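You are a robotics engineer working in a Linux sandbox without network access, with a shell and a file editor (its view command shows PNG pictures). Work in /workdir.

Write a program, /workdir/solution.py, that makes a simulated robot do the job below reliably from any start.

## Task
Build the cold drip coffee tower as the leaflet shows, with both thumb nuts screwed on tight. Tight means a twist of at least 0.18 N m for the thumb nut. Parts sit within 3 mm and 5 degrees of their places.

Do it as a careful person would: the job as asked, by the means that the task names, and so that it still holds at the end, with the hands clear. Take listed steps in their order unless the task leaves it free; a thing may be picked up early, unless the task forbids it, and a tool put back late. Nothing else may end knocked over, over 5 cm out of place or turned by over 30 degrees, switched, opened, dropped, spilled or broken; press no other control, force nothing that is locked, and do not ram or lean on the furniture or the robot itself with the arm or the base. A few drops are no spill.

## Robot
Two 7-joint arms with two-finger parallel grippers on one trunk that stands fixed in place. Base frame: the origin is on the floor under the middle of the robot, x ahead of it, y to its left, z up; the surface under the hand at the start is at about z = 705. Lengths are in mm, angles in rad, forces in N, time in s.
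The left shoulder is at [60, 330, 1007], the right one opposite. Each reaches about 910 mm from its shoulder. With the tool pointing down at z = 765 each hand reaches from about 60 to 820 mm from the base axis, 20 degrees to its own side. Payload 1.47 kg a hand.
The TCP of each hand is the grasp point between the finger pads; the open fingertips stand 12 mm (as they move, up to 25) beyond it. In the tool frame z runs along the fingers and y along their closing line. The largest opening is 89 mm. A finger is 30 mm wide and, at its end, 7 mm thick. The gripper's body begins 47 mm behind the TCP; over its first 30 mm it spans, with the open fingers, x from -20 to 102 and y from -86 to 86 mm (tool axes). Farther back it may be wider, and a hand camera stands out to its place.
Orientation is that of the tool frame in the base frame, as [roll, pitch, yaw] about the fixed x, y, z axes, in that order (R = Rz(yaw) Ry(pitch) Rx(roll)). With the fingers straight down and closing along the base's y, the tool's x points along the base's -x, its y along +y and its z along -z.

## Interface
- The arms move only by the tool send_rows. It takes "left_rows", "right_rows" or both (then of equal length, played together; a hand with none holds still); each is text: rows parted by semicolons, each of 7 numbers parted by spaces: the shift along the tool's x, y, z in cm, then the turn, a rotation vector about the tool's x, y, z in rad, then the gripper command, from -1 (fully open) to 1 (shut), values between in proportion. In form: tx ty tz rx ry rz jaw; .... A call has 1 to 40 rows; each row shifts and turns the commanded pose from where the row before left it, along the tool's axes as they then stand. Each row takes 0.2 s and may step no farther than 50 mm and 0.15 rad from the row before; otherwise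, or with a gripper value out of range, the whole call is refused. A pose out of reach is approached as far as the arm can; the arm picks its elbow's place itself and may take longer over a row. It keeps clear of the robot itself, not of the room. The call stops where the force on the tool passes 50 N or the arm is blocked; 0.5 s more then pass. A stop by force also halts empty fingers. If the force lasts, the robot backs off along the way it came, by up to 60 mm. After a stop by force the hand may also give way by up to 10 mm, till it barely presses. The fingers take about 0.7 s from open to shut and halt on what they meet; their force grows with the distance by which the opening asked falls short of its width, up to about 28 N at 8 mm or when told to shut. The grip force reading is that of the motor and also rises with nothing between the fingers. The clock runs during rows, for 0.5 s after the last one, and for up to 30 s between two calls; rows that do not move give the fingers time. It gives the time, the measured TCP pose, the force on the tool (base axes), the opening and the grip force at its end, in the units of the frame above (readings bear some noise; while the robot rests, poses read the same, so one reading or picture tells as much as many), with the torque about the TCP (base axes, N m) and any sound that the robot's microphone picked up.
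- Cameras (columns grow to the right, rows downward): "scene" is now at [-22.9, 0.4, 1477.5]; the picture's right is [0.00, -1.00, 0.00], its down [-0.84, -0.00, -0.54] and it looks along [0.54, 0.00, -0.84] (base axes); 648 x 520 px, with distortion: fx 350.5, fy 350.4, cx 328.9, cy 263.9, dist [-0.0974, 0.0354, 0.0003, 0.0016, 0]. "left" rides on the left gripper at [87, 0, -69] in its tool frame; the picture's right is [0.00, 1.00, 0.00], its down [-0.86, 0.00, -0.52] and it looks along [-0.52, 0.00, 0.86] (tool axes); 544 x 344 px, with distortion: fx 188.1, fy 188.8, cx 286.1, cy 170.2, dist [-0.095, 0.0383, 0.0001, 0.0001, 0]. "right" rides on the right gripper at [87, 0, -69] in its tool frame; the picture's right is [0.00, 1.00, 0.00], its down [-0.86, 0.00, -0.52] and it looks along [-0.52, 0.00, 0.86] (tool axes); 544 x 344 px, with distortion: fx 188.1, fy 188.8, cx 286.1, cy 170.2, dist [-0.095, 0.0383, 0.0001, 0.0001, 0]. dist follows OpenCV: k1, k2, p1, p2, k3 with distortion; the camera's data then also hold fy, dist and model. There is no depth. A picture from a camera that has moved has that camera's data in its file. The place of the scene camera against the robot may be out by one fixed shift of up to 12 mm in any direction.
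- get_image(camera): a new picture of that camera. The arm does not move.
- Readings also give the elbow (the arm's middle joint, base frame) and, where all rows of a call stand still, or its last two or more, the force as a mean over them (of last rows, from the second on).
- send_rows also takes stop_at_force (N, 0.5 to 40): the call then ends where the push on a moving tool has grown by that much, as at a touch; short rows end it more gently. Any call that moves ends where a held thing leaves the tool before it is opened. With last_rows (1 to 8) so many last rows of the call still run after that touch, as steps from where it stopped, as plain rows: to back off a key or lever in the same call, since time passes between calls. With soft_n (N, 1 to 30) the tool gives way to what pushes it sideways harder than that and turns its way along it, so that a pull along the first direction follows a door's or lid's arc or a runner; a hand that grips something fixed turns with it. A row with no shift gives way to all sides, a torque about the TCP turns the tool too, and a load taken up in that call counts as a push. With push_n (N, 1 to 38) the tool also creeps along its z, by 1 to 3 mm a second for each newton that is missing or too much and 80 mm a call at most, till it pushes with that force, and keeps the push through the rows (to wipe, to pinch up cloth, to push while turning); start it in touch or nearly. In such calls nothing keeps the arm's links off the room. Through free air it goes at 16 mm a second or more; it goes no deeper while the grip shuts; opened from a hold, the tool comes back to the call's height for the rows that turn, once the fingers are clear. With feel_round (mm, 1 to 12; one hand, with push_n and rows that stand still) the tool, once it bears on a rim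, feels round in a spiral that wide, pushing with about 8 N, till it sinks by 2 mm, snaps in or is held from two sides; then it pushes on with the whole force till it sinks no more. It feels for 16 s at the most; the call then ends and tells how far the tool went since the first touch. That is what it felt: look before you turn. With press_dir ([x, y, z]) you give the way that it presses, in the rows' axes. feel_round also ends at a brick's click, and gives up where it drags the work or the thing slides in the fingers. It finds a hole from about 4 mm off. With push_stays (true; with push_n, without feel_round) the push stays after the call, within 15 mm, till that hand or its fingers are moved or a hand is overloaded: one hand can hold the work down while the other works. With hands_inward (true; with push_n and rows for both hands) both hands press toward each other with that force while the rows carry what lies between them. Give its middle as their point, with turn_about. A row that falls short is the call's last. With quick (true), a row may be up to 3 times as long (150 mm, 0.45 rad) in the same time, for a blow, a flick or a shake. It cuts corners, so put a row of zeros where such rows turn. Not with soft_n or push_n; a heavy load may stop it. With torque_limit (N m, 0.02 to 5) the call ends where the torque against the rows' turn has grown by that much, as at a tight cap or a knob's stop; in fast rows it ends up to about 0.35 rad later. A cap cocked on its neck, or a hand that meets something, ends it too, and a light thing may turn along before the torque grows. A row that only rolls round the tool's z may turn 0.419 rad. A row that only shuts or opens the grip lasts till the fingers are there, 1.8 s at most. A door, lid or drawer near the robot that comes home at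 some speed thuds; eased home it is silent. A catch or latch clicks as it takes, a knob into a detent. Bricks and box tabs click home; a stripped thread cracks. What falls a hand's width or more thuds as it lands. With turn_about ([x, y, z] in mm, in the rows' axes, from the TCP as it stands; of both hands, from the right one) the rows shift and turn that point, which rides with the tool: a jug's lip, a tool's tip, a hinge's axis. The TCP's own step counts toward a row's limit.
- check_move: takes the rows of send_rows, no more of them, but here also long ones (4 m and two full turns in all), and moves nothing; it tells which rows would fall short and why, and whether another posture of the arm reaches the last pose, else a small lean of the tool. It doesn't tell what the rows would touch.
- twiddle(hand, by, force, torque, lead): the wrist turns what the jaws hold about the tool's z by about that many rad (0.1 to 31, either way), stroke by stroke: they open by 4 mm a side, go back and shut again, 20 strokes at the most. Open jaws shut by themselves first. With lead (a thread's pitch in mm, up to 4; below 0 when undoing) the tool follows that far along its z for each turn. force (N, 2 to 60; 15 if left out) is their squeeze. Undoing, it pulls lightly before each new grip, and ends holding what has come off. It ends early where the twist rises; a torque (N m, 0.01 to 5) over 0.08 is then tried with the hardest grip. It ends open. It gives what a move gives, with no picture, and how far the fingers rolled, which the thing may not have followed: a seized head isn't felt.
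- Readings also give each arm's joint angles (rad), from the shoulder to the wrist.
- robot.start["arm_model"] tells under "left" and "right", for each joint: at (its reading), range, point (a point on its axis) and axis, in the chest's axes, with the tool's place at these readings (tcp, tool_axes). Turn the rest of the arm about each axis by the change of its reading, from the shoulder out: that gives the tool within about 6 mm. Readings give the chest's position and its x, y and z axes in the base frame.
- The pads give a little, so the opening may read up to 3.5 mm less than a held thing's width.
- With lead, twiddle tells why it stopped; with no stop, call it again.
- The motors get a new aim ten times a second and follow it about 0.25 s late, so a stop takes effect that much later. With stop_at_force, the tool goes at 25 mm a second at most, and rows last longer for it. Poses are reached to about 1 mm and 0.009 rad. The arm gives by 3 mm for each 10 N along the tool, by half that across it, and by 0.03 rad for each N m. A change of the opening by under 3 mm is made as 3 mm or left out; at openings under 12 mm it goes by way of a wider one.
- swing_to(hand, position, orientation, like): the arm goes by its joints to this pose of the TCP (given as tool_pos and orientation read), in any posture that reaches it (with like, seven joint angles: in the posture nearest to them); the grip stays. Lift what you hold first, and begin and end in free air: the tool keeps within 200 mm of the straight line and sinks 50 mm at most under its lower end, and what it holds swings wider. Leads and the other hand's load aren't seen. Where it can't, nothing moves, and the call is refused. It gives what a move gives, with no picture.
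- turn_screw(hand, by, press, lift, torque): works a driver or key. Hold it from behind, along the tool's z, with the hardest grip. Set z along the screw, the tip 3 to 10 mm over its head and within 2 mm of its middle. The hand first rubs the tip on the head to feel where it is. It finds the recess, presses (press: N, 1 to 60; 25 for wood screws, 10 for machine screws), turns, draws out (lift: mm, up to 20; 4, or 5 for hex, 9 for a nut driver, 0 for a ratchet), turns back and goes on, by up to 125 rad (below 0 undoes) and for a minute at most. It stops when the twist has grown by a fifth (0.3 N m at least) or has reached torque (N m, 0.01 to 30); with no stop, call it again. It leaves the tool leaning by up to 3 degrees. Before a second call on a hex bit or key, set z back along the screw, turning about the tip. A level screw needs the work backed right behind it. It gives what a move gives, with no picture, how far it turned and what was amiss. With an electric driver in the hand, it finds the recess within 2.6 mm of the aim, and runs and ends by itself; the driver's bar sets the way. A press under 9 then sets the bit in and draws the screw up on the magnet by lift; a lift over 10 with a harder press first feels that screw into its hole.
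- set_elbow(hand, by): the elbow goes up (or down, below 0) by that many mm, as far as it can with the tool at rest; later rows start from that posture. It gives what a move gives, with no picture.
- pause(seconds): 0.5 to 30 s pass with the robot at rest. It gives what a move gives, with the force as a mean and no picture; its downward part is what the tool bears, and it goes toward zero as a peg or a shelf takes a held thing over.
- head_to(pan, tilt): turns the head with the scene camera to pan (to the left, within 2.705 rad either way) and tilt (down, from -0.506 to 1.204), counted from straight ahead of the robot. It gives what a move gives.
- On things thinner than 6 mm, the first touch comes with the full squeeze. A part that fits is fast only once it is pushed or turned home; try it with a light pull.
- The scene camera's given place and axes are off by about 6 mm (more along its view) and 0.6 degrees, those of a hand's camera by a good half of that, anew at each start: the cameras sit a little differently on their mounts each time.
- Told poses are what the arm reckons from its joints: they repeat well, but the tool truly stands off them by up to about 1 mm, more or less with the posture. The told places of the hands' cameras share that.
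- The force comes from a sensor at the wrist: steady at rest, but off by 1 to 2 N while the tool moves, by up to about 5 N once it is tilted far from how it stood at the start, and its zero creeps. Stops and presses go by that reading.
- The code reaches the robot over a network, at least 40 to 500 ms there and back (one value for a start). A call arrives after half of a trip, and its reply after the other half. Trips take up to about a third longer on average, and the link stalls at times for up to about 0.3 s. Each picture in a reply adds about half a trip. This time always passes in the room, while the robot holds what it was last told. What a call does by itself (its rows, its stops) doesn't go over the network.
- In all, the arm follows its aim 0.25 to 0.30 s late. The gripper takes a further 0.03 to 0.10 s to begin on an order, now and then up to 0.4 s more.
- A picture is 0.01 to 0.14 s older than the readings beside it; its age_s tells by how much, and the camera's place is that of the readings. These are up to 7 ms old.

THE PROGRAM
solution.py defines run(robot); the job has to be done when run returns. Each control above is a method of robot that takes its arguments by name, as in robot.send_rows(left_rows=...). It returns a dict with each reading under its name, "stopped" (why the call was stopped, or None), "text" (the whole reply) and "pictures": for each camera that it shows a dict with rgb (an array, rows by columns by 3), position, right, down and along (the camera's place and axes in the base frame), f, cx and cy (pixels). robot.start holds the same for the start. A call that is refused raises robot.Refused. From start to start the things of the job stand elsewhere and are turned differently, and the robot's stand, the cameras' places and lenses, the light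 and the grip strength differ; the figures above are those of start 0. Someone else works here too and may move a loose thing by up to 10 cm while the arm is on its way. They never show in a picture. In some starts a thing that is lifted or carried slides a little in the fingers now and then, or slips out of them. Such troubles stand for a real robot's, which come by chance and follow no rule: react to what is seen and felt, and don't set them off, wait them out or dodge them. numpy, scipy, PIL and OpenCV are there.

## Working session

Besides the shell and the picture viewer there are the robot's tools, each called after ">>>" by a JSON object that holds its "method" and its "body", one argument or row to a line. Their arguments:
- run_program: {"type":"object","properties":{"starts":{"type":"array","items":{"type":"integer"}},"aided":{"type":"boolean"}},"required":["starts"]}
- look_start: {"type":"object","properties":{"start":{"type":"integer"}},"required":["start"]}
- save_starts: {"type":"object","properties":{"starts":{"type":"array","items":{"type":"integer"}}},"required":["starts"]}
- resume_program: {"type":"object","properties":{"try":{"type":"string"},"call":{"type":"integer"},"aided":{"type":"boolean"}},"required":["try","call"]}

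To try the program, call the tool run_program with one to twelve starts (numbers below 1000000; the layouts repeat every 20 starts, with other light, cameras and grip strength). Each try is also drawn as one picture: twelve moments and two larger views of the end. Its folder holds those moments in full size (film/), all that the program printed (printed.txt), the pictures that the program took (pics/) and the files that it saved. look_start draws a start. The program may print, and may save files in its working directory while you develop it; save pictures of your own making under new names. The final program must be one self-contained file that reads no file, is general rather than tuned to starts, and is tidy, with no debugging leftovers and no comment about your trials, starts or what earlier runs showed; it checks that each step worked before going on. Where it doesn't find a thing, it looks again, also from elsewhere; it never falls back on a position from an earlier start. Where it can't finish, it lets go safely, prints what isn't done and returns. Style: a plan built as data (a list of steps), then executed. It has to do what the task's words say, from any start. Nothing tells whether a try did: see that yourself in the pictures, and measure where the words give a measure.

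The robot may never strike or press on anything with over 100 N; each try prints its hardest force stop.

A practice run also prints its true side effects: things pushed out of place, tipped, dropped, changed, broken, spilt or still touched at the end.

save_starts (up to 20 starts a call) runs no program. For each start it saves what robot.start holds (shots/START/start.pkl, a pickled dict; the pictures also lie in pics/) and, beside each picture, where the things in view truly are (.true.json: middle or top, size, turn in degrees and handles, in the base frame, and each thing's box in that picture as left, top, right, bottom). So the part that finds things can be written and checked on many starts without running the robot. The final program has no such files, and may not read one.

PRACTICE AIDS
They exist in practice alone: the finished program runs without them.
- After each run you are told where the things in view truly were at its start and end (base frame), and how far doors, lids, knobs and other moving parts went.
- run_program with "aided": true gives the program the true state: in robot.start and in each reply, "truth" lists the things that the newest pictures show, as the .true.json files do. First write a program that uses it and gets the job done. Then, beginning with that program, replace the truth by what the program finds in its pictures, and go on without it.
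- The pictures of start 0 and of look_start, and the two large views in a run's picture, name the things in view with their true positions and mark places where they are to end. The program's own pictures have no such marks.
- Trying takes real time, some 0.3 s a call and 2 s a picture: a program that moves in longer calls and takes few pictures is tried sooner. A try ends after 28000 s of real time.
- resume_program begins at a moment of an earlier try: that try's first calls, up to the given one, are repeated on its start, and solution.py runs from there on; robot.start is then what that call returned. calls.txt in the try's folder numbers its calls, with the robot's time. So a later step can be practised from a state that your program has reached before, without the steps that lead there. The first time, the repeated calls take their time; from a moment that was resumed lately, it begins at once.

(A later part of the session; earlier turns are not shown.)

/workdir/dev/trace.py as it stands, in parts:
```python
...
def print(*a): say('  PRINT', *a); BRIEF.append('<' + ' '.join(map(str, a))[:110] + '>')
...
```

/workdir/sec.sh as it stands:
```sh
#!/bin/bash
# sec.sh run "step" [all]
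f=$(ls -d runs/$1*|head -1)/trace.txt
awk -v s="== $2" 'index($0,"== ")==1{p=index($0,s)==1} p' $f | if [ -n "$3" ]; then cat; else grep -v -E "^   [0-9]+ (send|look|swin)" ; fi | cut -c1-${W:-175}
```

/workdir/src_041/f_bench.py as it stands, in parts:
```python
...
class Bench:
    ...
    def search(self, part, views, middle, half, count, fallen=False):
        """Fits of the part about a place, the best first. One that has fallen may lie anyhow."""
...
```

>>> {"method": "run_program", "body": {
  "starts": [200,201,202,203,204,205,206,207,208,209,210,211]
}}

```text
start 200: the program ran to its end; ended at 1247 s after 684 calls; force stops 0; side effects: none; picture: runs/041_start200/film.png
truly, at the start (base frame, mm): tower base middle [462.0, -40.0, 717.0], turned -90.0 degrees; long post middle [575.0, -240.0, 792.0], turned -96.0 degrees; short post middle [560.0, -379.0, 762.0], turned -96.0 degrees; long post middle [568.0, -309.0, 792.0], turned -96.0 degrees; short post middle [552.0, -448.0, 762.0], turned -96.0 degrees; drip jug middle [513.0, 155.0, 749.0], turned -84.0 degrees; jug funnel middle [330.0, 142.0, 719.0], turned -84.0 degrees; cup shelf middle [364.0, -285.0, 723.0], turned 60.0 degrees; grounds cup middle [506.0, 257.0, 741.0], turned -84.0 degrees; sieve disc middle [404.0, 296.0, 734.0], turned -84.0 degrees; cup lid middle [320.0, 237.0, 719.0], turned -84.0 degrees; flask shelf middle [489.0, -295.0, 723.0], turned -96.0 degrees; water flask middle [491.0, 358.0, 761.0], turned -84.0 degrees; valve needle middle [417.0, 198.0, 775.0], turned -84.0 degrees; flask lid middle [310.0, 331.0, 719.0], turned -84.0 degrees; thumb nut middle [388.0, -425.0, 718.0], turned -96.0 degrees
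truly, at the end (base frame, mm): tower base middle [462.0, -40.0, 717.0], turned -90.0 degrees; long post middle [462.0, -110.0, 797.0], turned -90.0 degrees; short post middle [462.0, -110.0, 919.0], turned 179.0 degrees; long post middle [463.0, 30.0, 797.0], turned -2.0 degrees; short post middle [463.0, 30.0, 919.0], turned -3.0 degrees; drip jug middle [462.0, -41.0, 763.0], turned -98.0 degrees; jug funnel middle [461.0, -41.0, 806.0], turned -84.0 degrees; cup shelf middle [462.0, -40.0, 860.0], turned 90.0 degrees; grounds cup middle [461.0, -40.0, 868.0], turned -55.0 degrees; cup lid middle [462.0, -40.0, 903.0], turned -160.0 degrees; flask shelf middle [463.0, -40.0, 957.0], turned 89.0 degrees; water flask middle [463.0, -39.0, 993.0], turned -111.0 degrees; valve needle middle [463.0, -39.0, 1011.0], turned -95.0 degrees; flask lid middle [463.0, -40.0, 1048.0], turned 172.0 degrees; thumb nut middle [462.0, -110.0, 972.0], turned -70.0 degrees; thumb nut middle [463.0, 30.0, 972.0], turned -57.0 degrees
cup lid 1.6, flask shelf 2.2 x3 slid slid, 0.25/17, 0.25/17, <valve needle: the valve needle was not where it had been>, END, <The tower is built.>

start 201: the program ran to its end; ended at 1403 s after 921 calls; force stops 0; side effects: none; picture: runs/041_start201/film.png
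truly, at the start (base frame, mm): tower base middle [460.0, 27.0, 717.0], turned -91.0 degrees; long post middle [534.0, -184.0, 792.0], turned -97.0 degrees; short post middle [516.0, -323.0, 762.0], turned -97.0 degrees; long post middle [525.0, -253.0, 792.0], turned -97.0 degrees; short post middle [507.0, -392.0, 762.0], turned -97.0 degrees; drip jug middle [540.0, 193.0, 749.0], turned -90.0 degrees; jug funnel middle [357.0, 200.0, 719.0], turned -90.0 degrees; cup shelf middle [364.0, -228.0, 723.0], turned -97.0 degrees; grounds cup middle [544.0, 295.0, 741.0], turned -90.0 degrees; sieve disc middle [447.0, 345.0, 734.0], turned -90.0 degrees; cup lid middle [357.0, 295.0, 719.0], turned -90.0 degrees; flask shelf middle [446.0, -238.0, 723.0], turned -97.0 degrees; water flask middle [540.0, 397.0, 761.0], turned -90.0 degrees; valve needle middle [449.0, 246.0, 775.0], turned -90.0 degrees; flask lid middle [357.0, 390.0, 719.0], turned -90.0 degrees; thumb nut middle [344.0, -366.0, 718.0], turned -97.0 degrees
truly, at the end (base frame, mm): tower base middle [460.0, 27.0, 717.0], turned -91.0 degrees; long post middle [461.0, 97.0, 797.0], turned -3.0 degrees; short post middle [458.0, -43.0, 919.0], turned -89.0 degrees; long post middle [458.0, -43.0, 797.0], turned -91.0 degrees; short post middle [461.0, 97.0, 919.0], turned -6.0 degrees; drip jug middle [460.0, 27.0, 763.0], turned -89.0 degrees; jug funnel middle [460.0, 27.0, 806.0], turned -92.0 degrees; cup shelf middle [460.0, 27.0, 860.0], turned -91.0 degrees; grounds cup middle [460.0, 26.0, 868.0], turned -168.0 degrees; cup lid middle [460.0, 27.0, 903.0], turned -152.0 degrees; flask shelf middle [460.0, 27.0, 957.0], turned -91.0 degrees; water flask middle [460.0, 26.0, 993.0],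 turned -106.0 degrees; valve needle middle [460.0, 26.0, 1011.0], turned -104.0 degrees; flask lid middle [460.0, 26.0, 1048.0], turned -62.0 degrees; thumb nut middle [458.0, -43.0, 972.0], turned -174.0 degrees; thumb nut middle [461.0, 97.0, 972.0], turned -78.0 degrees
first long post -1.8 x2, <flask shelf: the flask shelf does not go into its place>, flask shelf 2.9 x44 slid slid, 0.25/18, 0.25/17, flask lid 0.2 slid, END, <The tower is built.>

start 202: the program ran to its end; ended at 1260 s after 687 calls; force stops 0; side effects: none; picture: runs/041_start202/film.png
truly, at the start (base frame, mm): tower base middle [503.0, 16.0, 717.0], turned -102.0 degrees; long post middle [536.0, -180.0, 792.0], turned -81.0 degrees; short post middle [558.0, -319.0, 762.0], turned -81.0 degrees; long post middle [547.0, -249.0, 792.0], turned -81.0 degrees; short post middle [569.0, -388.0, 762.0], turned -81.0 degrees; drip jug middle [623.0, 200.0, 749.0], turned -88.0 degrees; jug funnel middle [440.0, 199.0, 719.0], turned -88.0 degrees; cup shelf middle [322.0, -146.0, 721.0], turned 79.0 degrees; grounds cup middle [623.0, 302.0, 741.0], turned -88.0 degrees; sieve disc middle [524.0, 348.0, 734.0], turned -88.0 degrees; cup lid middle [436.0, 294.0, 719.0], turned -88.0 degrees; flask shelf middle [467.0, -257.0, 723.0], turned -81.0 degrees; water flask middle [614.0, 403.0, 761.0], turned -88.0 degrees; valve needle middle [530.0, 249.0, 775.0], turned -88.0 degrees; flask lid middle [432.0, 389.0, 719.0], turned -88.0 degrees; thumb nut middle [405.0, -409.0, 718.0], turned -81.0 degrees
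truly, at the end (base frame, mm): tower base middle [503.0, 16.0, 717.0], turned -102.0 degrees; long post middle [518.0, 84.0, 797.0], turned -12.0 degrees; short post middle [518.0, 84.0, 919.0], turned -11.0 degrees; long post middle [488.0, -52.0, 797.0], turned 78.0 degrees; short post middle [488.0, -52.0, 919.0], turned 78.0 degrees; drip jug middle [503.0, 16.0, 763.0], turned 170.0 degrees; jug funnel middle [504.0, 16.0, 806.0], turned -100.0 degrees; cup shelf middle [503.0, 16.0, 860.0], turned 78.0 degrees; grounds cup middle [504.0, 16.0, 868.0], turned -175.0 degrees; cup lid middle [503.0, 16.0, 903.0], turned -115.0 degrees; flask shelf middle [503.0, 15.0, 957.0], turned 78.0 degrees; water flask middle [504.0, 15.0, 993.0], turned -115.0 degrees; valve needle middle [504.0, 16.0, 1011.0], turned -110.0 degrees; flask lid middle [505.0, 16.0, 1048.0], turned -115.0 degrees; thumb nut middle [488.0, -52.0, 972.0], turned -51.0 degrees; thumb nut middle [518.0, 84.0, 972.0], turned -53.0 degrees
<drip jug: the drip jug was not where it had been>, first long post -0.8 x2, second long post -1.7 x2, flask shelf 1.9 x2, 0.25/17, 0.25/17, END, <The tower is built.>

start 203: the program ran to its end; ended at 1280 s after 736 calls; force stops 0; side effects: none; picture: runs/041_start203/film.png
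truly, at the start (base frame, mm): tower base middle [491.0, -140.0, 717.0], turned -80.0 degrees; long post middle [600.0, -337.0, 792.0], turned -86.0 degrees; short post middle [609.0, -477.0, 762.0], turned -86.0 degrees; long post middle [605.0, -407.0, 792.0], turned -86.0 degrees; short post middle [614.0, -546.0, 762.0], turned -86.0 degrees; drip jug middle [562.0, 53.0, 749.0], turned -85.0 degrees; jug funnel middle [379.0, 45.0, 719.0], turned -85.0 degrees; cup shelf middle [352.0, -393.0, 718.0], turned -87.0 degrees; grounds cup middle [558.0, 155.0, 741.0], turned -85.0 degrees; sieve disc middle [457.0, 197.0, 734.0], turned -85.0 degrees; cup lid middle [372.0, 140.0, 719.0], turned -85.0 degrees; flask shelf middle [525.0, -407.0, 723.0], turned -86.0 degrees; water flask middle [546.0, 256.0, 761.0], turned -85.0 degrees; valve needle middle [468.0, 98.0, 775.0], turned -85.0 degrees; flask lid middle [364.0, 234.0, 719.0], turned -85.0 degrees; thumb nut middle [449.0, -552.0, 718.0], turned -86.0 degrees
truly, at the end (base frame, mm): tower base middle [491.0, -140.0, 717.0], turned -80.0 degrees; long post middle [502.0, -210.0, 797.0], turned 9.0 degrees; short post middle [480.0, -72.0, 919.0], turned 9.0 degrees; long post middle [479.0, -72.0, 797.0], turned -80.0 degrees; short post middle [502.0, -210.0, 919.0], turned 9.0 degrees; drip jug middle [491.0, -141.0, 763.0], turned -108.0 degrees; jug funnel middle [491.0, -141.0, 806.0], turned -91.0 degrees; cup shelf middle [491.0, -141.0, 860.0], turned 99.0 degrees; grounds cup middle [491.0, -141.0, 868.0], turned -46.0 degrees; cup lid middle [491.0, -141.0, 903.0], turned -107.0 degrees; flask shelf middle [491.0, -140.0, 957.0], turned 99.0 degrees; water flask middle [492.0, -141.0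, 993.0], turned -149.0 degrees; valve needle middle [492.0, -141.0, 1011.0], turned -106.0 degrees; flask lid middle [491.0, -141.0, 1048.0], turned -105.0 degrees; thumb nut middle [502.0, -210.0, 972.0], turned -63.0 degrees; thumb nut middle [480.0, -72.0, 972.0], turned -48.0 degrees
first long post -0.3 x6, second long post -0.8 x2, second short post -0.4 x2, flask shelf 1.8, 0.22/20, 0.22/19, <water flask: the water flask was not where it had been>, SHORT@702, END, <The tower is built.>

start 204: the program ran to its end; ended at 1181 s after 676 calls; force stops 0; side effects: none; picture: runs/041_start204/film.png
truly, at the start (base frame, mm): tower base middle [495.0, -155.0, 717.0], turned -88.0 degrees; long post middle [588.0, -345.0, 792.0], turned -92.0 degrees; short post middle [583.0, -485.0, 762.0], turned -92.0 degrees; long post middle [586.0, -415.0, 792.0], turned -92.0 degrees; short post middle [581.0, -555.0, 762.0], turned -92.0 degrees; drip jug middle [567.0, 26.0, 749.0], turned -97.0 degrees; jug funnel middle [386.0, 56.0, 719.0], turned -97.0 degrees; cup shelf middle [360.0, -393.0, 723.0], turned 51.0 degrees; grounds cup middle [583.0, 127.0, 741.0], turned -97.0 degrees; sieve disc middle [493.0, 189.0, 734.0], turned -97.0 degrees; cup lid middle [398.0, 150.0, 719.0], turned -97.0 degrees; flask shelf middle [506.0, -408.0, 723.0], turned -92.0 degrees; water flask middle [592.0, 229.0, 761.0], turned -97.0 degrees; valve needle middle [483.0, 90.0, 775.0], turned -97.0 degrees; flask lid middle [410.0, 245.0, 719.0], turned -97.0 degrees; thumb nut middle [416.0, -545.0, 718.0], turned -92.0 degrees
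truly, at the end (base frame, mm): tower base middle [495.0, -155.0, 717.0], turned -88.0 degrees; long post middle [493.0, -86.0, 797.0], turned 2.0 degrees; short post middle [497.0, -225.0, 919.0], turned -1.0 degrees; long post middle [497.0, -225.0, 797.0], turned 1.0 degrees; short post middle [493.0, -86.0, 919.0], turned 2.0 degrees; drip jug middle [496.0, -156.0, 763.0], turned -111.0 degrees; jug funnel middle [496.0, -156.0, 806.0], turned -95.0 degrees; cup shelf middle [495.0, -155.0, 860.0], turned 91.0 degrees; grounds cup middle [495.0, -156.0, 868.0], turned -172.0 degrees; cup lid middle [495.0, -155.0, 903.0], turned -111.0 degrees; flask shelf middle [495.0, -156.0, 957.0], turned 91.0 degrees; water flask middle [495.0, -157.0, 993.0], turned -127.0 degrees; valve needle middle [495.0, -157.0, 1011.0], turned -109.0 degrees; flask lid middle [495.0, -157.0, 1048.0], turned -126.0 degrees; thumb nut middle [497.0, -225.0, 972.0], turned -79.0 degrees; thumb nut middle [493.0, -86.0, 972.0], turned -61.0 degrees
first long post -0.5 x2, flask shelf 1.8 x2, 0.25/18, 0.25/17, END, <The tower is built.>

start 205: the program ran to its end; ended at 1172 s after 687 calls; force stops 0; side effects: none; picture: runs/041_start205/film.png
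truly, at the start (base frame, mm): tower base middle [426.0, -156.0, 717.0], turned -93.0 degrees; long post middle [476.0, -324.0, 792.0], turned -91.0 degrees; short post middle [475.0, -464.0, 762.0], turned -91.0 degrees; long post middle [475.0, -394.0, 792.0], turned -91.0 degrees; short post middle [474.0, -534.0, 762.0], turned -91.0 degrees; drip jug middle [493.0, 39.0, 749.0], turned -95.0 degrees; jug funnel middle [311.0, 63.0, 719.0], turned -95.0 degrees; cup shelf middle [243.0, -294.0, 721.0], turned -57.0 degrees; grounds cup middle [506.0, 140.0, 741.0], turned -95.0 degrees; sieve disc middle [414.0, 199.0, 734.0], turned -95.0 degrees; cup lid middle [320.0, 157.0, 719.0], turned -95.0 degrees; flask shelf middle [396.0, -388.0, 723.0], turned -91.0 degrees; water flask middle [512.0, 242.0, 761.0], turned -95.0 degrees; valve needle middle [408.0, 100.0, 775.0], turned -95.0 degrees; flask lid middle [329.0, 252.0, 719.0], turned -95.0 degrees; thumb nut middle [309.0, -526.0, 718.0], turned -91.0 degrees
truly, at the end (base frame, mm): tower base middle [426.0, -156.0, 717.0], turned -93.0 degrees; long post middle [429.0, -86.0, 797.0], turned -3.0 degrees; short post middle [423.0, -226.0, 919.0], turned 88.0 degrees; long post middle [423.0, -226.0, 797.0], turned -2.0 degrees; short post middle [430.0, -86.0, 919.0], turned -2.0 degrees; drip jug middle [427.0, -156.0, 763.0], turned -114.0 degrees; jug funnel middle [426.0, -155.0, 806.0], turned -111.0 degrees; cup shelf middle [426.0, -156.0, 860.0], turned -93.0 degrees; grounds cup middle [426.0, -155.0, 868.0], turned -174.0 degrees; cup lid middle [426.0, -155.0, 903.0], turned -113.0 degrees; flask shelf middle [426.0, -156.0, 957.0], turned 87.0 degrees; water flask middle [427.0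, -156.0, 993.0], turned -129.0 degrees; valve needle middle [427.0, -156.0, 1011.0], turned -112.0 degrees; flask lid middle [426.0, -155.0, 1048.0], turned -172.0 degrees; thumb nut middle [423.0, -226.0, 972.0], turned -47.0 degrees; thumb nut middle [430.0, -86.0, 972.0], turned -52.0 degrees
jug funnel 1.7, first long post 0.6 x2, second long post -0.2 x2 slid, cup shelf 1.0 slid, SHORT@256, <cup lid: the left arm stopped on its way: it fell short>, flask shelf 1.8 slid, 0.25/17, 0.25/17, valve needle 1.6, END, <The tower is built.>

start 206: the program ran to its end; ended at 2808 s after 2152 calls; force stops 0; side effects: none; picture: runs/041_start206/film.png
truly, at the start (base frame, mm): tower base middle [446.0, -96.0, 717.0], turned -96.0 degrees; long post middle [535.0, -296.0, 792.0], turned -94.0 degrees; short post middle [525.0, -436.0, 762.0], turned -94.0 degrees; long post middle [530.0, -366.0, 792.0], turned -94.0 degrees; short post middle [520.0, -505.0, 762.0], turned -94.0 degrees; drip jug middle [523.0, 103.0, 749.0], turned -86.0 degrees; jug funnel middle [340.0, 98.0, 719.0], turned -86.0 degrees; cup shelf middle [347.0, -366.0, 722.0], turned 82.0 degrees; grounds cup middle [521.0, 205.0, 741.0], turned -86.0 degrees; sieve disc middle [421.0, 249.0, 734.0], turned -86.0 degrees; cup lid middle [334.0, 193.0, 719.0], turned -86.0 degrees; flask shelf middle [451.0, -355.0, 723.0], turned -94.0 degrees; water flask middle [510.0, 306.0, 761.0], turned -86.0 degrees; valve needle middle [430.0, 150.0, 775.0], turned -86.0 degrees; flask lid middle [328.0, 288.0, 719.0], turned -86.0 degrees; thumb nut middle [356.0, -489.0, 718.0], turned -94.0 degrees
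truly, at the end (base frame, mm): tower base middle [446.0, -96.0, 717.0], turned -96.0 degrees; long post middle [453.0, -32.0, 798.0], turned -6.0 degrees; short post middle [525.0, -436.0, 762.0], turned -94.0 degrees; long post middle [439.0, -181.0, 766.0], turned -95.0 degrees; short post middle [520.0, -506.0, 762.0], turned -94.0 degrees; drip jug middle [446.0, -95.0, 763.0], turned -91.0 degrees; jug funnel middle [446.0, -94.0, 806.0], turned -91.0 degrees; cup shelf middle [445.0, -105.0, 848.0], turned 84.0 degrees; grounds cup middle [445.0, -121.0, 872.0], turned 95.0 degrees; sieve disc middle [421.0, 249.0, 734.0], turned -86.0 degrees; cup lid middle [334.0, 193.0, 719.0], turned -86.0 degrees; flask shelf middle [451.0, -355.0, 723.0], turned -94.0 degrees; water flask middle [510.0, 306.0, 761.0], turned -86.0 degrees; valve needle middle [429.0, 150.0, 775.0], turned -86.0 degrees; flask lid middle [328.0, 288.0, 719.0], turned -86.0 degrees; thumb nut middle [356.0, -489.0, 718.0], turned -94.0 degrees
first long post -6.1 slid slid, second long post -1.4 x2, cup shelf 4.9 x9, <grounds cup: the grounds cup does not go into its place>, <grounds cup: the grounds cup does not go into its place>, set_down, <grounds cup: the grounds cup does not go into its place>, <grounds cup: the grounds cup does not go into its place>, set_down, <grounds cup: the grounds cup does not go into its place>, <grounds cup: the grounds cup does not go into its place>, set_down, <grounds cup: the grounds cup does not go into its place>, <grounds cup: the grounds cup does not go into its place>, set_down, <grounds cup: the grounds cup does not sit in its place>, <grounds cup: the grounds cup does not go into its place>, <Stopped: grounds cup: no success in 10 attempts. Not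 in place: grounds cup, sieve disc, cup lid, first short p>, set_down

start 207: the program ran to its end; ended at 5309 s after 4328 calls; force stops 0; side effects: none; picture: runs/041_start207/film.png
truly, at the start (base frame, mm): tower base middle [470.0, 14.0, 717.0], turned -96.0 degrees; long post middle [537.0, -170.0, 792.0], turned -90.0 degrees; short post middle [538.0, -310.0, 762.0], turned -90.0 degrees; long post middle [538.0, -240.0, 792.0], turned -90.0 degrees; short post middle [538.0, -380.0, 762.0], turned -90.0 degrees; drip jug middle [556.0, 198.0, 749.0], turned -91.0 degrees; jug funnel middle [373.0, 210.0, 719.0], turned -91.0 degrees; cup shelf middle [351.0, -198.0, 723.0], turned 91.0 degrees; grounds cup middle [562.0, 300.0, 741.0], turned -91.0 degrees; sieve disc middle [466.0, 352.0, 734.0], turned -91.0 degrees; cup lid middle [375.0, 304.0, 719.0], turned -91.0 degrees; flask shelf middle [458.0, -235.0, 723.0], turned -90.0 degrees; water flask middle [561.0, 402.0, 761.0], turned -91.0 degrees; valve needle middle [467.0, 253.0, 775.0], turned -91.0 degrees; flask lid middle [377.0, 399.0, 719.0], turned -91.0 degrees; thumb nut middle [373.0, -376.0, 718.0], turned -90.0 degrees
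truly, at the end (base frame, mm): tower base middle [470.0, 15.0, 717.0], turned -96.0 degrees; long post middle [478.0, 79.0, 798.0], turned -6.0 degrees; short post middle [477.0, 66.0, 921.0], turned -96.0 degrees; long post middle [431.0, -55.0, 741.0], turned -131.0 degrees; short post middle [441.0, -185.0, 741.0], turned -19.0 degrees; drip jug middle [470.0, 16.0, 763.0], turned -98.0 degrees; jug funnel middle [470.0, 17.0, 806.0], turned -98.0 degrees; cup shelf middle [470.0, 6.0, 848.0], turned 84.0 degrees; grounds cup middle [470.0, 4.0, 856.0], turned -113.0 degrees; cup lid middle [469.0, -4.0, 890.0], turned -124.0 degrees; flask shelf middle [465.0, -229.0, 723.0], turned -91.0 degrees; water flask middle [561.0, 402.0, 761.0], turned -91.0 degrees; valve needle middle [467.0, 253.0, 775.0], turned -91.0 degrees; flask lid middle [377.0, 399.0, 719.0], turned -91.0 degrees; thumb nut middle [373.0, -379.0, 718.0], turned -90.0 degrees; thumb nut middle [453.0, -378.0, 718.0], turned -90.0 degrees
first long post -5.7 slid, <cup shelf: the cup shelf does not sit in its place>, cup shelf 5.9 x45 slid slid slid slid slid slid slid slid slid slid, <grounds cup: the grounds cup does not go into its place>, <grounds cup: the grounds cup does not go into its place>, set_down, <grounds cup: the grounds cup does not go into its place>, <grounds cup: the grounds cup does not go into its place>, set_down, <grounds cup: the grounds cup does not go into its place>, <grounds cup: the grounds cup does not go into its place>, set_down, grounds cup 0.9 x257, <second short post: the second short post does not go into its place>, second short post 1.4 x53, <flask shelf: the flask shelf does not go into its place>, <flask shelf: the flask shelf does not go into its place>,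 set_down, <flask shelf: the flask shelf does not go into its place>, <flask shelf: the flask shelf does not go into its place>, set_down, <flask shelf: the flask shelf does not go into its place>, <flask shelf: the flask shelf does not go into its place>, set_down, <flask shelf: the flask shelf does not go into its place>, <flask shelf: the flask shelf does not go into its place>, set_down, <flask shelf: the flask shelf does not go into its place>, <flask shelf: the flask shelf does not go into its place>, <Stopped: flask shelf: no success in 10 attempts. Not in place: flask shelf, first thumb nut, second thumb nut,>, set_down

start 208: the program ran to its end; ended at 1222 s after 710 calls; force stops 0; side effects: none; picture: runs/041_start208/film.png
truly, at the start (base frame, mm): tower base middle [425.0, -81.0, 717.0], turned -88.0 degrees; long post middle [479.0, -272.0, 792.0], turned -83.0 degrees; short post middle [495.0, -411.0, 762.0], turned -83.0 degrees; long post middle [487.0, -342.0, 792.0], turned -83.0 degrees; short post middle [503.0, -481.0, 762.0], turned -83.0 degrees; drip jug middle [489.0, 109.0, 749.0], turned -84.0 degrees; jug funnel middle [306.0, 96.0, 719.0], turned -84.0 degrees; cup shelf middle [278.0, -229.0, 721.0], turned 94.0 degrees; grounds cup middle [481.0, 211.0, 741.0], turned -84.0 degrees; sieve disc middle [379.0, 250.0, 734.0], turned -84.0 degrees; cup lid middle [295.0, 191.0, 719.0], turned -84.0 degrees; flask shelf middle [407.0, -346.0, 723.0], turned -83.0 degrees; water flask middle [466.0, 312.0, 761.0], turned -84.0 degrees; valve needle middle [393.0, 152.0, 775.0], turned -84.0 degrees; flask lid middle [285.0, 285.0, 719.0], turned -84.0 degrees; thumb nut middle [339.0, -495.0, 718.0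], turned -83.0 degrees
truly, at the end (base frame, mm): tower base middle [425.0, -81.0, 717.0], turned -88.0 degrees; long post middle [427.0, -150.0, 797.0], turned 2.0 degrees; short post middle [423.0, -11.0, 919.0], turned 1.0 degrees; long post middle [422.0, -11.0, 797.0], turned 1.0 degrees; short post middle [427.0, -150.0, 919.0], turned 92.0 degrees; drip jug middle [424.0, -80.0, 763.0], turned -96.0 degrees; jug funnel middle [424.0, -80.0, 806.0], turned -82.0 degrees; cup shelf middle [424.0, -80.0, 860.0], turned 92.0 degrees; grounds cup middle [425.0, -81.0, 868.0], turned -53.0 degrees; cup lid middle [426.0, -80.0, 903.0], turned -157.0 degrees; flask shelf middle [425.0, -81.0, 957.0], turned 92.0 degrees; water flask middle [426.0, -82.0, 993.0], turned -111.0 degrees; valve needle middle [426.0, -83.0, 1011.0], turned -97.0 degrees; flask lid middle [426.0, -82.0, 1048.0], turned 171.0 degrees; thumb nut middle [427.0, -150.0, 972.0], turned -56.0 degrees; thumb nut middle [423.0, -11.0, 972.0], turned -146.0 degrees
first long post -0.9 slid, <cup shelf: the cup shelf was not where it had been>, first short post -0.7 slid, flask shelf 3.1 x2, 0.25/17, <second thumb nut: the second thumb nut slipped out of the fingers>, 0.25/18, END, <The tower is built.>

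start 209: the program ran to its end; ended at 1392 s after 721 calls; force stops 0; side effects: none; picture: runs/041_start209/film.png
truly, at the start (base frame, mm): tower base middle [575.0, -91.0, 717.0], turned -93.0 degrees; long post middle [657.0, -289.0, 792.0], turned -87.0 degrees; short post middle [664.0, -429.0, 762.0], turned -87.0 degrees; long post middle [661.0, -359.0, 792.0], turned -87.0 degrees; short post middle [667.0, -499.0, 762.0], turned -87.0 degrees; drip jug middle [661.0, 97.0, 749.0], turned -88.0 degrees; jug funnel middle [478.0, 99.0, 719.0], turned -88.0 degrees; cup shelf middle [389.0, -181.0, 711.0], turned 99.0 degrees; grounds cup middle [662.0, 200.0, 741.0], turned -88.0 degrees; sieve disc middle [564.0, 247.0, 734.0], turned -88.0 degrees; cup lid middle [475.0, 194.0, 719.0], turned -88.0 degrees; flask shelf middle [581.0, -358.0, 723.0], turned -87.0 degrees; water flask middle [655.0, 301.0, 761.0], turned -88.0 degrees; valve needle middle [569.0, 148.0, 775.0], turned -88.0 degrees; flask lid middle [473.0, 289.0, 719.0], turned -88.0 degrees; thumb nut middle [502.0, -502.0, 718.0], turned -87.0 degrees
truly, at the end (base frame, mm): tower base middle [575.0, -91.0, 717.0], turned -93.0 degrees; long post middle [571.0, -161.0, 797.0], turned -94.0 degrees; short post middle [571.0, -161.0, 919.0], turned 85.0 degrees; long post middle [579.0, -21.0, 797.0], turned -4.0 degrees; short post middle [580.0, -21.0, 919.0], turned -4.0 degrees; drip jug middle [575.0, -92.0, 763.0], turned -90.0 degrees; jug funnel middle [575.0, -92.0, 806.0], turned -92.0 degrees; cup shelf middle [575.0, -91.0, 860.0], turned 86.0 degrees; grounds cup middle [576.0, -91.0, 868.0], turned -164.0 degrees; cup lid middle [576.0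, -90.0, 903.0], turned -93.0 degrees; flask shelf middle [575.0, -91.0, 957.0], turned 87.0 degrees; water flask middle [576.0, -92.0, 993.0], turned -105.0 degrees; valve needle middle [576.0, -92.0, 1011.0], turned -90.0 degrees; flask lid middle [577.0, -92.0, 1048.0], turned -106.0 degrees; thumb nut middle [571.0, -161.0, 972.0], turned -66.0 degrees; thumb nut middle [580.0, -21.0, 972.0], turned -64.0 degrees
cup shelf -0.4 slid, grounds cup 1.7, flask shelf 2.5 x6 slid, 0.2}/21, 0.22/20, flask lid -0.2 slid, END, <The tower is built.>

start 210: the program ran to its end; ended at 1442 s after 715 calls; force stops 0; side effects: none; picture: runs/041_start210/film.png
truly, at the start (base frame, mm): tower base middle [544.0, -47.0, 717.0], turned -78.0 degrees; long post middle [595.0, -229.0, 792.0], turned -77.0 degrees; short post middle [626.0, -365.0, 762.0], turned -77.0 degrees; long post middle [611.0, -297.0, 792.0], turned -77.0 degrees; short post middle [641.0, -434.0, 762.0], turned -77.0 degrees; drip jug middle [658.0, 138.0, 749.0], turned -89.0 degrees; jug funnel middle [475.0, 142.0, 719.0], turned -89.0 degrees; cup shelf middle [451.0, -328.0, 723.0], turned -77.0 degrees; grounds cup middle [661.0, 240.0, 741.0], turned -89.0 degrees; sieve disc middle [563.0, 288.0, 734.0], turned -89.0 degrees; cup lid middle [474.0, 237.0, 719.0], turned -89.0 degrees; flask shelf middle [531.0, -310.0, 723.0], turned -77.0 degrees; water flask middle [656.0, 341.0, 761.0], turned -89.0 degrees; valve needle middle [567.0, 189.0, 775.0], turned -89.0 degrees; flask lid middle [473.0, 332.0, 719.0], turned -89.0 degrees; thumb nut middle [479.0, -465.0, 718.0], turned -77.0 degrees
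truly, at the end (base frame, mm): tower base middle [544.0, -47.0, 717.0], turned -78.0 degrees; long post middle [530.0, 22.0, 797.0], turned -79.0 degrees; short post middle [530.0, 22.0, 919.0], turned 11.0 degrees; long post middle [558.0, -115.0, 797.0], turned 11.0 degrees; short post middle [557.0, -115.0, 919.0], turned 11.0 degrees; drip jug middle [544.0, -47.0, 763.0], turned -93.0 degrees; jug funnel middle [543.0, -48.0, 806.0], turned -93.0 degrees; cup shelf middle [543.0, -46.0, 860.0], turned 101.0 degrees; grounds cup middle [543.0, -45.0, 868.0], turned -153.0 degrees; cup lid middle [544.0, -45.0, 903.0], turned -93.0 degrees; flask shelf middle [544.0, -47.0, 957.0], turned 101.0 degrees; water flask middle [543.0, -46.0, 993.0], turned -106.0 degrees; valve needle middle [543.0, -46.0, 1011.0], turned -100.0 degrees; flask lid middle [544.0, -47.0, 1048.0], turned -107.0 degrees; thumb nut middle [557.0, -115.0, 972.0], turned -54.0 degrees; thumb nut middle [530.0, 22.0, 972.0], turned -30.0 degrees
first long post -1.3 x2, second long post -0.4 slid, cup shelf -2.1 x2, first short post 0.1 slid, flask shelf 1.3 x7 slid, 0.25/18, 0.25/17, <water flask: the water flask was not where it had been>, END, <The tower is built.>

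start 211: the program ran to its end; ended at 1170 s after 688 calls; force stops 0; side effects: none; picture: runs/041_start211/film.png
truly, at the start (base frame, mm): tower base middle [572.0, -97.0, 717.0], turned -87.0 degrees; long post middle [629.0, -291.0, 792.0], turned -89.0 degrees; short post middle [631.0, -431.0, 762.0], turned -89.0 degrees; long post middle [630.0, -361.0, 792.0], turned -89.0 degrees; short post middle [633.0, -501.0, 762.0], turned -89.0 degrees; drip jug middle [610.0, 94.0, 749.0], turned -87.0 degrees; jug funnel middle [427.0, 92.0, 719.0], turned -87.0 degrees; cup shelf middle [436.0, -350.0, 723.0], turned 79.0 degrees; grounds cup middle [609.0, 196.0, 741.0], turned -87.0 degrees; sieve disc middle [510.0, 241.0, 734.0], turned -87.0 degrees; cup lid middle [422.0, 187.0, 719.0], turned -87.0 degrees; flask shelf middle [550.0, -357.0, 723.0], turned -89.0 degrees; water flask middle [600.0, 298.0, 761.0], turned -87.0 degrees; valve needle middle [517.0, 143.0, 775.0], turned -87.0 degrees; flask lid middle [418.0, 282.0, 719.0], turned -87.0 degrees; thumb nut middle [467.0, -498.0, 718.0], turned -89.0 degrees
truly, at the end (base frame, mm): tower base middle [572.0, -97.0, 717.0], turned -87.0 degrees; long post middle [568.0, -27.0, 797.0], turned -86.0 degrees; short post middle [576.0, -167.0, 919.0], turned 91.0 degrees; long post middle [576.0, -167.0, 797.0], turned 2.0 degrees; short post middle [569.0, -28.0, 919.0], turned 5.0 degrees; drip jug middle [572.0, -96.0, 763.0], turned -97.0 degrees; jug funnel middle [572.0, -97.0, 806.0], turned -99.0 degrees; cup shelf middle [572.0, -97.0, 860.0], turned 93.0 degrees; grounds cup middle [573.0, -97.0, 868.0], turned -158.0 degrees; cup lid middle [572.0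, -98.0, 903.0], turned -100.0 degrees; flask shelf middle [573.0, -97.0, 957.0], turned 94.0 degrees; water flask middle [572.0, -98.0, 993.0], turned -113.0 degrees; valve needle middle [572.0, -98.0, 1011.0], turned -96.0 degrees; flask lid middle [573.0, -98.0, 1048.0], turned -114.0 degrees; thumb nut middle [576.0, -167.0, 972.0], turned -75.0 degrees; thumb nut middle [569.0, -28.0, 972.0], turned -57.0 degrees
jug funnel -0.3 slid, first long post -1.0 x2, second long post -0.8 x2, flask shelf 1.4 x2, 0.25/18, 0.25/17, END, <The tower is built.>
```

```bash
cd /workdir; ./sec.sh 041_start206 "first long post" all | sed -e 's/ T\[[^]]*\]//' | cut -c1-165; ./sec.sh 041_start207 "first long post" all | sed -e 's/ T\[[^]]*\]//' | cut -c1-165
```

```text
== first long post at call 103
  pick first long post right grip 0 [ 531.1 -366.7  709.5] y85.1 t[-0.2 -0.2] tilt 0
   104 send l [ 381.8  302.8 1089.8] F[-0.1  0.3  0.2] gap 88.8 j6 1.3 el 1263   
   105 swin l [ 380.   302.8 1089.6] F[-0.3  0.4  0.1] gap 88.8 j6 1.3 el 1268   
   106 send r [ 530.7 -366.   982.7] F[ 0.3 -0.1 -0.3] gap 88.8 j6 1.1 el 1300   
   107 send r [ 530.6 -366.1  982.9] F[ 0.1 -0.1 -0.6] gap 40.0 j6 1.1 el 1300   
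   108 look
  stays True [0.34] 0.38
  track first long post moved [-0.  -0.1 -0. ] [ 531.1 -366.7  709.5] y85.1 t[-0.1 -0.2] true None
   109 send r [ 531.4 -366.2  912.4] F[ 0.5 -0.5  0.1] gap 40.0 j6 0.9 el 1296 {'stop_at_force': 6}  
   110 look
  stays True [0.49] 0.4
  track first long post moved [-0.1 -0.1 -0.2] [ 531.  -366.9  709.3] y84.9 t[-0.  -0.1] true None
   111 send r [ 530.9 -365.8  842.4] F[ 0.3 -0.5 -0.3] gap 40.0 j6 0.8 el 1286 {'stop_at_force': 6}  
   112 look
  track first long post moved [-0.  -0.1 -0.1] [ 531.  -367.   709.2] y84.9 t[-0. -0.] true None
   113 send r [ 530.8 -365.8  842.5] F[ 0.5 -0.4 -0.4] gap 24.0 j6 0.8 el 1285   
   114 look
   115 send r [ 531.  -366.1  867. ] F[ 0.2 -0.6 -0.6] gap 24.0 j6 0.8 el 1290   
   116 send r [ 531.3 -366.1 1034.6] F[ 0.8 -0.7 -0.9] gap 24.0 j6 1.3 el 1301   
   117 send r [ 439.2 -164.5 1033.8] F[ 0.3 -0.2 -0.4] gap 24.0 j6 1.3 el 1304   
   118 send r [ 438.7 -164.1  907.5] F[ 0.8 -0.4 -0.5] gap 24.0 j6 0.9 el 1304   
   119 look
  held d [0. 0. 0.] [0. 0. 0.] is [ 439.  -165.3  774.5] y83.8 t[-0.2  0. ] 0.63 0.7  true None
  seat d [0.4 0.1 0.1] [ 438.8 -166.3  715.6] y83.6 t[0. 0.] 
   120 send r [ 439.8 -165.7  907.8] F[ 0.4 -0.4 -0.9] gap 24.0 j6 0.9 el 1304   
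   121 send r [ 439.4 -165.6  882. ] F[ 0.7 -0.2 -1. ] gap 24.0 j6 0.8 el 1303 {'stop_at_force': 6}  
   122 look
  held d [  0.9   7.2 -29.8] [ 3.6 -0.3  0. ] is [ 440.4 -159.4  719.3] y83.8 t[-0.6 -3.6] 0.56 0.91 SLID true None
  seat d [ 0.3 -0.  -0.1] [ 439.1 -166.3  715.4] y83.7 t[0. 0.] 
   123 send r [ 440.2 -162.9  900.9] F[ 0.5 -0.7 -1. ] gap 24.0 j6 0.9 el 1303   
   124 send r [ 440.  -162.9  899.4] F[ 0.4 -0.3 -0.9] gap 24.0 j6 0.9 el 1303 {'stop_at_force': 6}  
   125 look
  held d [ 0.1 -0.1 -1.3] [ 0.2  0.1 -0. ] is [ 439.6 -166.5  735.3] y83.4 t[ 0.2 -0.5] 0.36 0.42 SLID true None
  seat d [ 0.2  0.1 -0.1] [ 439.3 -166.3  715.3] y83.7 t[0. 0.] 
   126 send r [ 440.3 -163.1  897.2] F[-0.1 -0.3 -0.8] gap 24.0 j6 0.9 el 1303 {'stop_at_force': 3}  
  lined up, off [ 0.6 -0.5  0.8]
   127 send r [ 439.7 -161.4  873.3] F[ 0.6 -0.4 -0.8] gap 24.0 j6 0.8 el 1301 {'stop_at_force': 7}  
  lowered to -6.1 for -5.0 
   128 send r [ 440.  -161.3  873.8] F[ 0.2 -0.3 -0.2] gap 34.0 j6 0.8 el 1301   
   129 send r [ 439.9 -161.4  919.3] F[ 0.2 -0.2 -0.8] gap 34.0 j6 1.0 el 1304   
   130 send r [ 439.9 -161.3  919.2] F[ 0.5  0.  -0.7] gap 88.5 j6 1.0 el 1304   
   131 look
  placed [ 438.1 -165.9  715.3] y93.3 t[0.7 0. ] off [-1.3  0.3 -0. ] [0.16] true None
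== first long post at call 101
  pick first long post right grip 0 [ 537.8 -238.2  709.9] y89.1 t[-0.  -0.5] tilt 1
   102 send l [ 379.4  414.1 1090.9] F[ 0.1 -0.3  0. ] gap 88.8 j6 1.3 el 1271   
   103 swin l [ 380.7  415.1 1090.5] F[-0.2  0.1  0.1] gap 88.8 j6 1.3 el 1274   
   104 send r [ 538.5 -239.6  983.9] F[ 0.1 -0.1 -0.1] gap 88.8 j6 1.2 el 1297   
   105 send r [ 538.4 -239.6  984.1] F[ 0.2 -0.1  0.1] gap 40.0 j6 1.2 el 1297   
   106 look
  stays True [0.34] 0.4
  track first long post moved [-0.2  0.  -0. ] [ 537.6 -238.2  709.8] y89.2 t[ 0.1 -0.5] true None
   107 send r [ 538.6 -240.4  912.8] F[ 0.  -0.2  0.2] gap 40.0 j6 1.0 el 1292 {'stop_at_force': 6}  
   108 look
  stays True [0.43] 0.46
  track first long post moved [-0.  -0.1 -0. ] [ 537.6 -238.4  709.8] y89.0 t[ 0.1 -0.4] true None
   109 send r [ 538.1 -240.7  842.2] F[ 0.  -0.1  0.2] gap 40.0 j6 0.8 el 1281 {'stop_at_force': 6}  
   110 look
  track first long post moved [ 0.  -0.  -0.1] [ 537.6 -238.4  709.7] y89.3 t[ 0.1 -0.4] true None
   111 send r [ 538.3 -240.5  842.7] F[ 0.2 -0.3  0.2] gap 24.1 j6 0.8 el 1281   
   112 look
   113 send r [ 538.  -240.5  867.9] F[-0.1 -0.2 -0.5] gap 24.1 j6 0.8 el 1286   
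   114 send r [ 538.  -240.3 1034.2] F[ 0.1  0.1 -0.3] gap 24.1 j6 1.3 el 1299   
   115 send r [ 461.7  -54.7 1034.1] F[ 0.  -0.3 -0.5] gap 24.1 j6 1.3 el 1299   
   116 send r [462.1 -56.3 907.2] F[ 0.  -0.1 -0.6] gap 24.1 j6 0.9 el 1292   
   117 look
  held d [0. 0. 0.] [0. 0. 0.] is [463.5 -55.3 774.1] y83.4 t[-0.4 -0. ] 0.71 0.85  true None
  seat d [0.2 0.1 0.1] [462.3 -54.5 715.5] y83.5 t[0. 0.] 
   118 send r [461.2 -54.9 907.2] F[ 0.  -0.2 -0.6] gap 24.1 j6 0.9 el 1291   
   119 send r [461.8 -55.5 882.7] F[ 0.1 -0.1 -0.3] gap 24.1 j6 0.9 el 1288 {'stop_at_force': 6}  
   120 look
  held d [0. 0. 0.] [0. 0. 0.] is [462.1 -54.7 749.6] y83.4 t[ 0.2 -0.1] 0.7 0.89  true None
  seat d [ 0.1  0.2 -0.3] [462.4 -54.3 715.3] y83.4 t[0. 0.] 
   121 send r [461.8 -54.6 882.6] F[ 0.2 -0.1 -0.3] gap 24.1 j6 0.9 el 1288   
   122 send r [461.8 -54.9 869.8] F[ 0.1 -0.1 -0.3] gap 24.1 j6 0.8 el 1286 {'stop_at_force': 6}  
   123 look
  held d [  0.7   7.1 -29.8] [ 4.1 -0.5  0. ] is [462.6 -46.7 707.1] y83.4 t[-0.3 -4. ] 0.66 0.9 SLID true None
  seat d [0.2 0.7 0. ] [462.6 -53.6 715.3] y83.4 t[0. 0.] 
   124 send r [462.  -61.4 895.4] F[ 0.  -0.1 -0.6] gap 24.1 j6 0.9 el 1291 {'stop_at_force': 3}  
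  lined up, off [0.2 0.4 0.4]
   125 send r [462.2 -61.6 872.3] F[ 0.1 -0.1 -0.4] gap 24.1 j6 0.8 el 1287 {'stop_at_force': 7}  
  lowered to -5.7 for -5.0 
   126 send r [462.2 -61.7 872.4] F[ 0.1 -0.2  0. ] gap 34.0 j6 0.8 el 1287   
   127 send r [462.6 -61.2 917.4] F[ 0.2 -0.2  0. ] gap 34.0 j6 1.0 el 1293   
   128 send r [462.6 -61.2 917.3] F[0.2 0.  0. ] gap 88.8 j6 1.0 el 1293   
   129 look
  placed [463.4 -51.5 715.3] y79.7 t[-0.2 -0. ] off [ 0.7  2.1 -0. ] [0.15] true None
```

View /workdir/runs/041_start206/film.png

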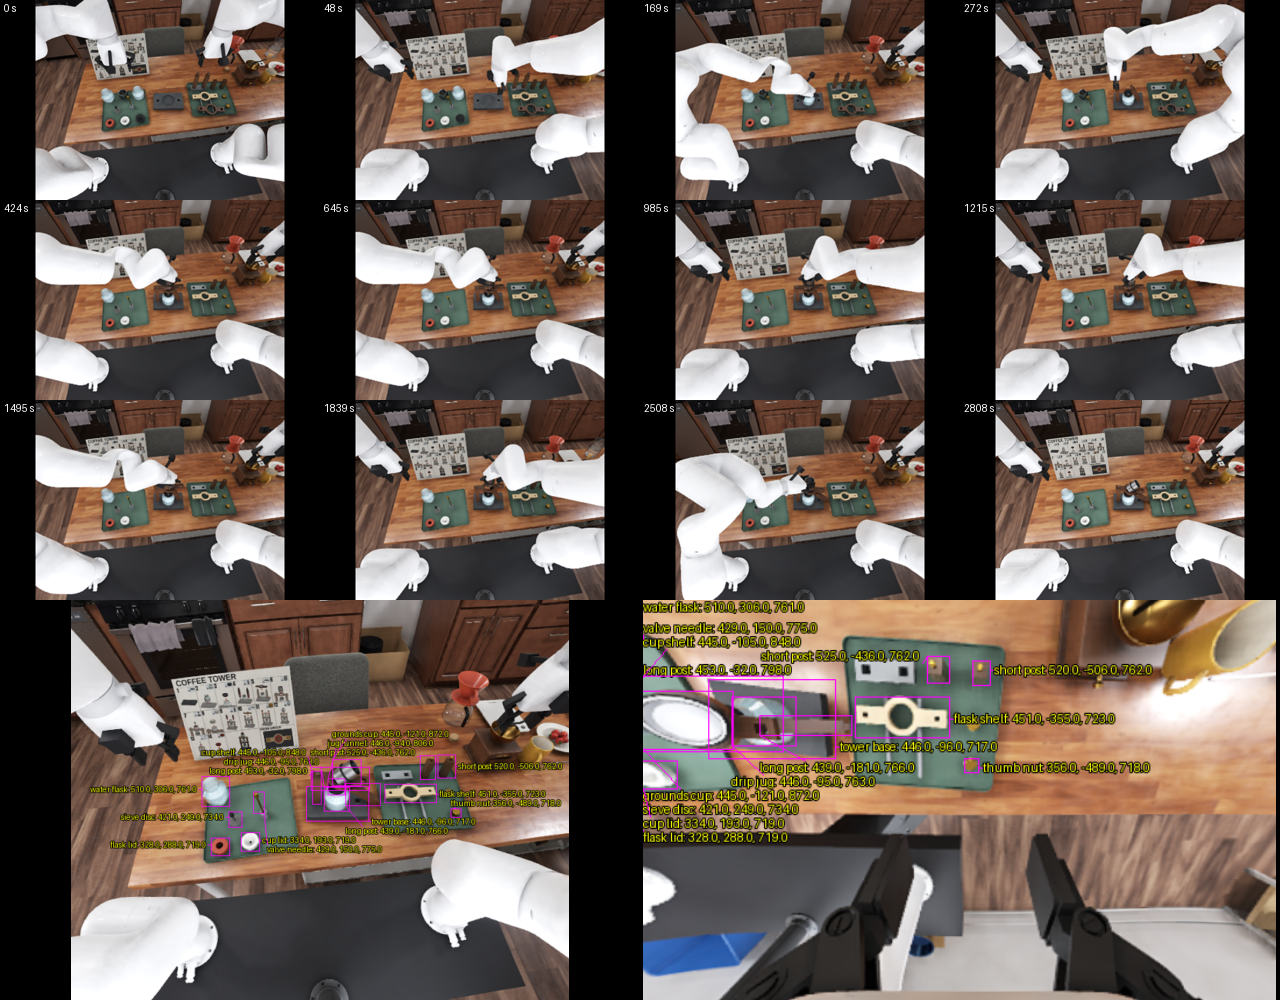

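```bash
cd /workdir; cat > tmp/s1.py <<'EOF'
import glob,re,collections,numpy as np
fs=sorted(glob.glob('runs/03[34]*/trace.txt')+glob.glob('runs/04[01]*/trace.txt'))
sc=collections.defaultdict(list); nostop=[]; slid=[]; lows=collections.defaultdict(list)
for f in fs:
    step=None; last=None; run=f.split('/')[1]
    bad=run in('041_start206','041_start207')
    for l in open(f):
        if l.startswith('=='): step=l[3:l.index(' at')]
        if 'lowered' in l: last=l.split()
        if 'SLID' in l and 'post' in step and not bad: slid.append((run,step,l.strip()[:44],l.split()[-5:-3] if 'None' in l else re.findall(r'([\d.]+) ([\d.]+) SLID',l)))
        if l.startswith('  placed'):
            m=re.search(r'\] \[([\d.]+)\] true',l)
            if m and not bad: sc[step].append(float(m.group(1)))
            if not bad: lows[step].append(float(last[2]))
            if last[-1]!='STOP' and 'sieve' not in step: nostop.append((run,step,last[2]))
for k,v in sc.items(): print(f'{k:20s}',np.sort(v)[:5],np.median(v),len(v),'| low',min(lows[k]),max(lows[k]))
print(nostop)
for s in slid: print(*s)
EOF
python3 tmp/s1.py
```

```text
drip jug             [0.6  0.63 0.63 0.64 0.65] 0.66 26 | low -1.9 -0.5
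jug funnel           [0.54 0.55 0.56 0.56 0.57] 0.58 26 | low -0.4 3.1
first long post      [0.35 0.36 0.41 0.42 0.43] 0.47 26 | low -2.1 0.6
second long post     [0.37 0.42 0.44 0.44 0.45] 0.515 26 | low -1.9 0.9
cup shelf            [0.15 0.18 0.19 0.2  0.2 ] 0.23 26 | low -2.1 1.2
grounds cup          [0.49 0.5  0.51 0.52 0.53] 0.54 26 | low -1.2 3.0
sieve disc           [0.08 0.11 0.11 0.11 0.12] 0.13 26 | low 10.2 12.7
cup lid              [0.47 0.52 0.54 0.56 0.6 ] 0.695 26 | low -0.5 1.9
first short post     [0.19 0.23 0.24 0.24 0.26] 0.315 26 | low -2.2 1.3
second short post    [0.35 0.35 0.39 0.39 0.39] 0.42 26 | low -1.8 1.5
flask shelf          [0.3  0.32 0.32 0.33 0.34] 0.37 26 | low 1.3 4.2
first thumb nut      [0.45 0.47 0.47 0.48 0.48] 0.545 26 | low 5.9 9.8
second thumb nut     [0.48 0.52 0.52 0.53 0.53] 0.58 25 | low 6.1 10.2
water flask          [0.44 0.46 0.49 0.49 0.5 ] 0.54 25 | low -1.6 0.3
valve needle         [0.32 0.32 0.33 0.36 0.36] 0.405 24 | low -5.5 1.6
flask lid            [0.5  0.5  0.51 0.53 0.53] 0.56 25 | low -2.3 0.9
[('033_start126', 'valve needle', '0.9'), ('033_start126', 'flask lid', '-0.9'), ('034_start122', 'second long post', '-1.1'), ('034_start122', 'second short post', '-0.8'), ('034_start135', 'second long post', '-1.4'), ('034_start135', 'second short post', '-1.2'), ('034_start137', 'second short post', '-1.8'), ('034_start138', 'first short post', '-1.1'), ('034_start139', 'first long post', '-1.8'), ('034_start139', 'second long post', '-1.8'), ('034_start139', 'second short post', '-1.3'), ('041_start200', 'second long post', '-1.9'), ('041_start203', 'first short post', '-2.2'), ('041_start206', 'first long post', '-6.1'), ('041_start207', 'first long post', '-5.7'), ('041_start207', 'first short post', '-5.8'), ('041_start209',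 'second long post', '-1.9')]
033_start121 second long post held d [-0.3  0.2 -5.3] [-0.2  0.1  0.1] is  [('0.53', '0.59')]
033_start126 first long post held d [ 0.3  0.6 -1.1] [ 0. -0. -0.] is [ 4 [('0.58', '0.65')]
034_start138 second short post held d [-0.1  4.  -2.3] [ 2.1  0.1 -0. ] is  [('0.29', '0.43')]
034_start138 second short post held d [-0.2  1.   0.1] [ 0.3 -0.1  0. ] is  [('0.36', '0.39')]
034_start138 second short post held d [-0.1 -0.2 -9.8] [ 0.2 -0.  -0. ] is  [('0.38', '0.46')]
034_start138 second short post held d [  0.    0.3 -11.1] [-0.4  0.  -0. ]  [('0.38', '0.42')]
041_start205 second long post held d [-0.2 -0.  -2.3] [0.2 0.1 0. ] is [42 ['0.58', '0.63']
041_start208 first long post held d [-0.1 -0.   0.5] [-0.  -0.3 -0. ] is  ['0.73', '0.87']
041_start208 first short post held d [ 0.1 -0.8 -2. ] [-0.2 -0.1 -0.1] is  ['0.6', '0.69']
041_start210 second long post held d [ 0.7  0.5 -2.9] [ 0.2 -0.3  0.1] is  ['0.54', '0.65']
041_start210 first short post held d [ -1.   -0.4 -18.5] [-0.2  0.7 -0.1]  ['0.39', '0.61']
```

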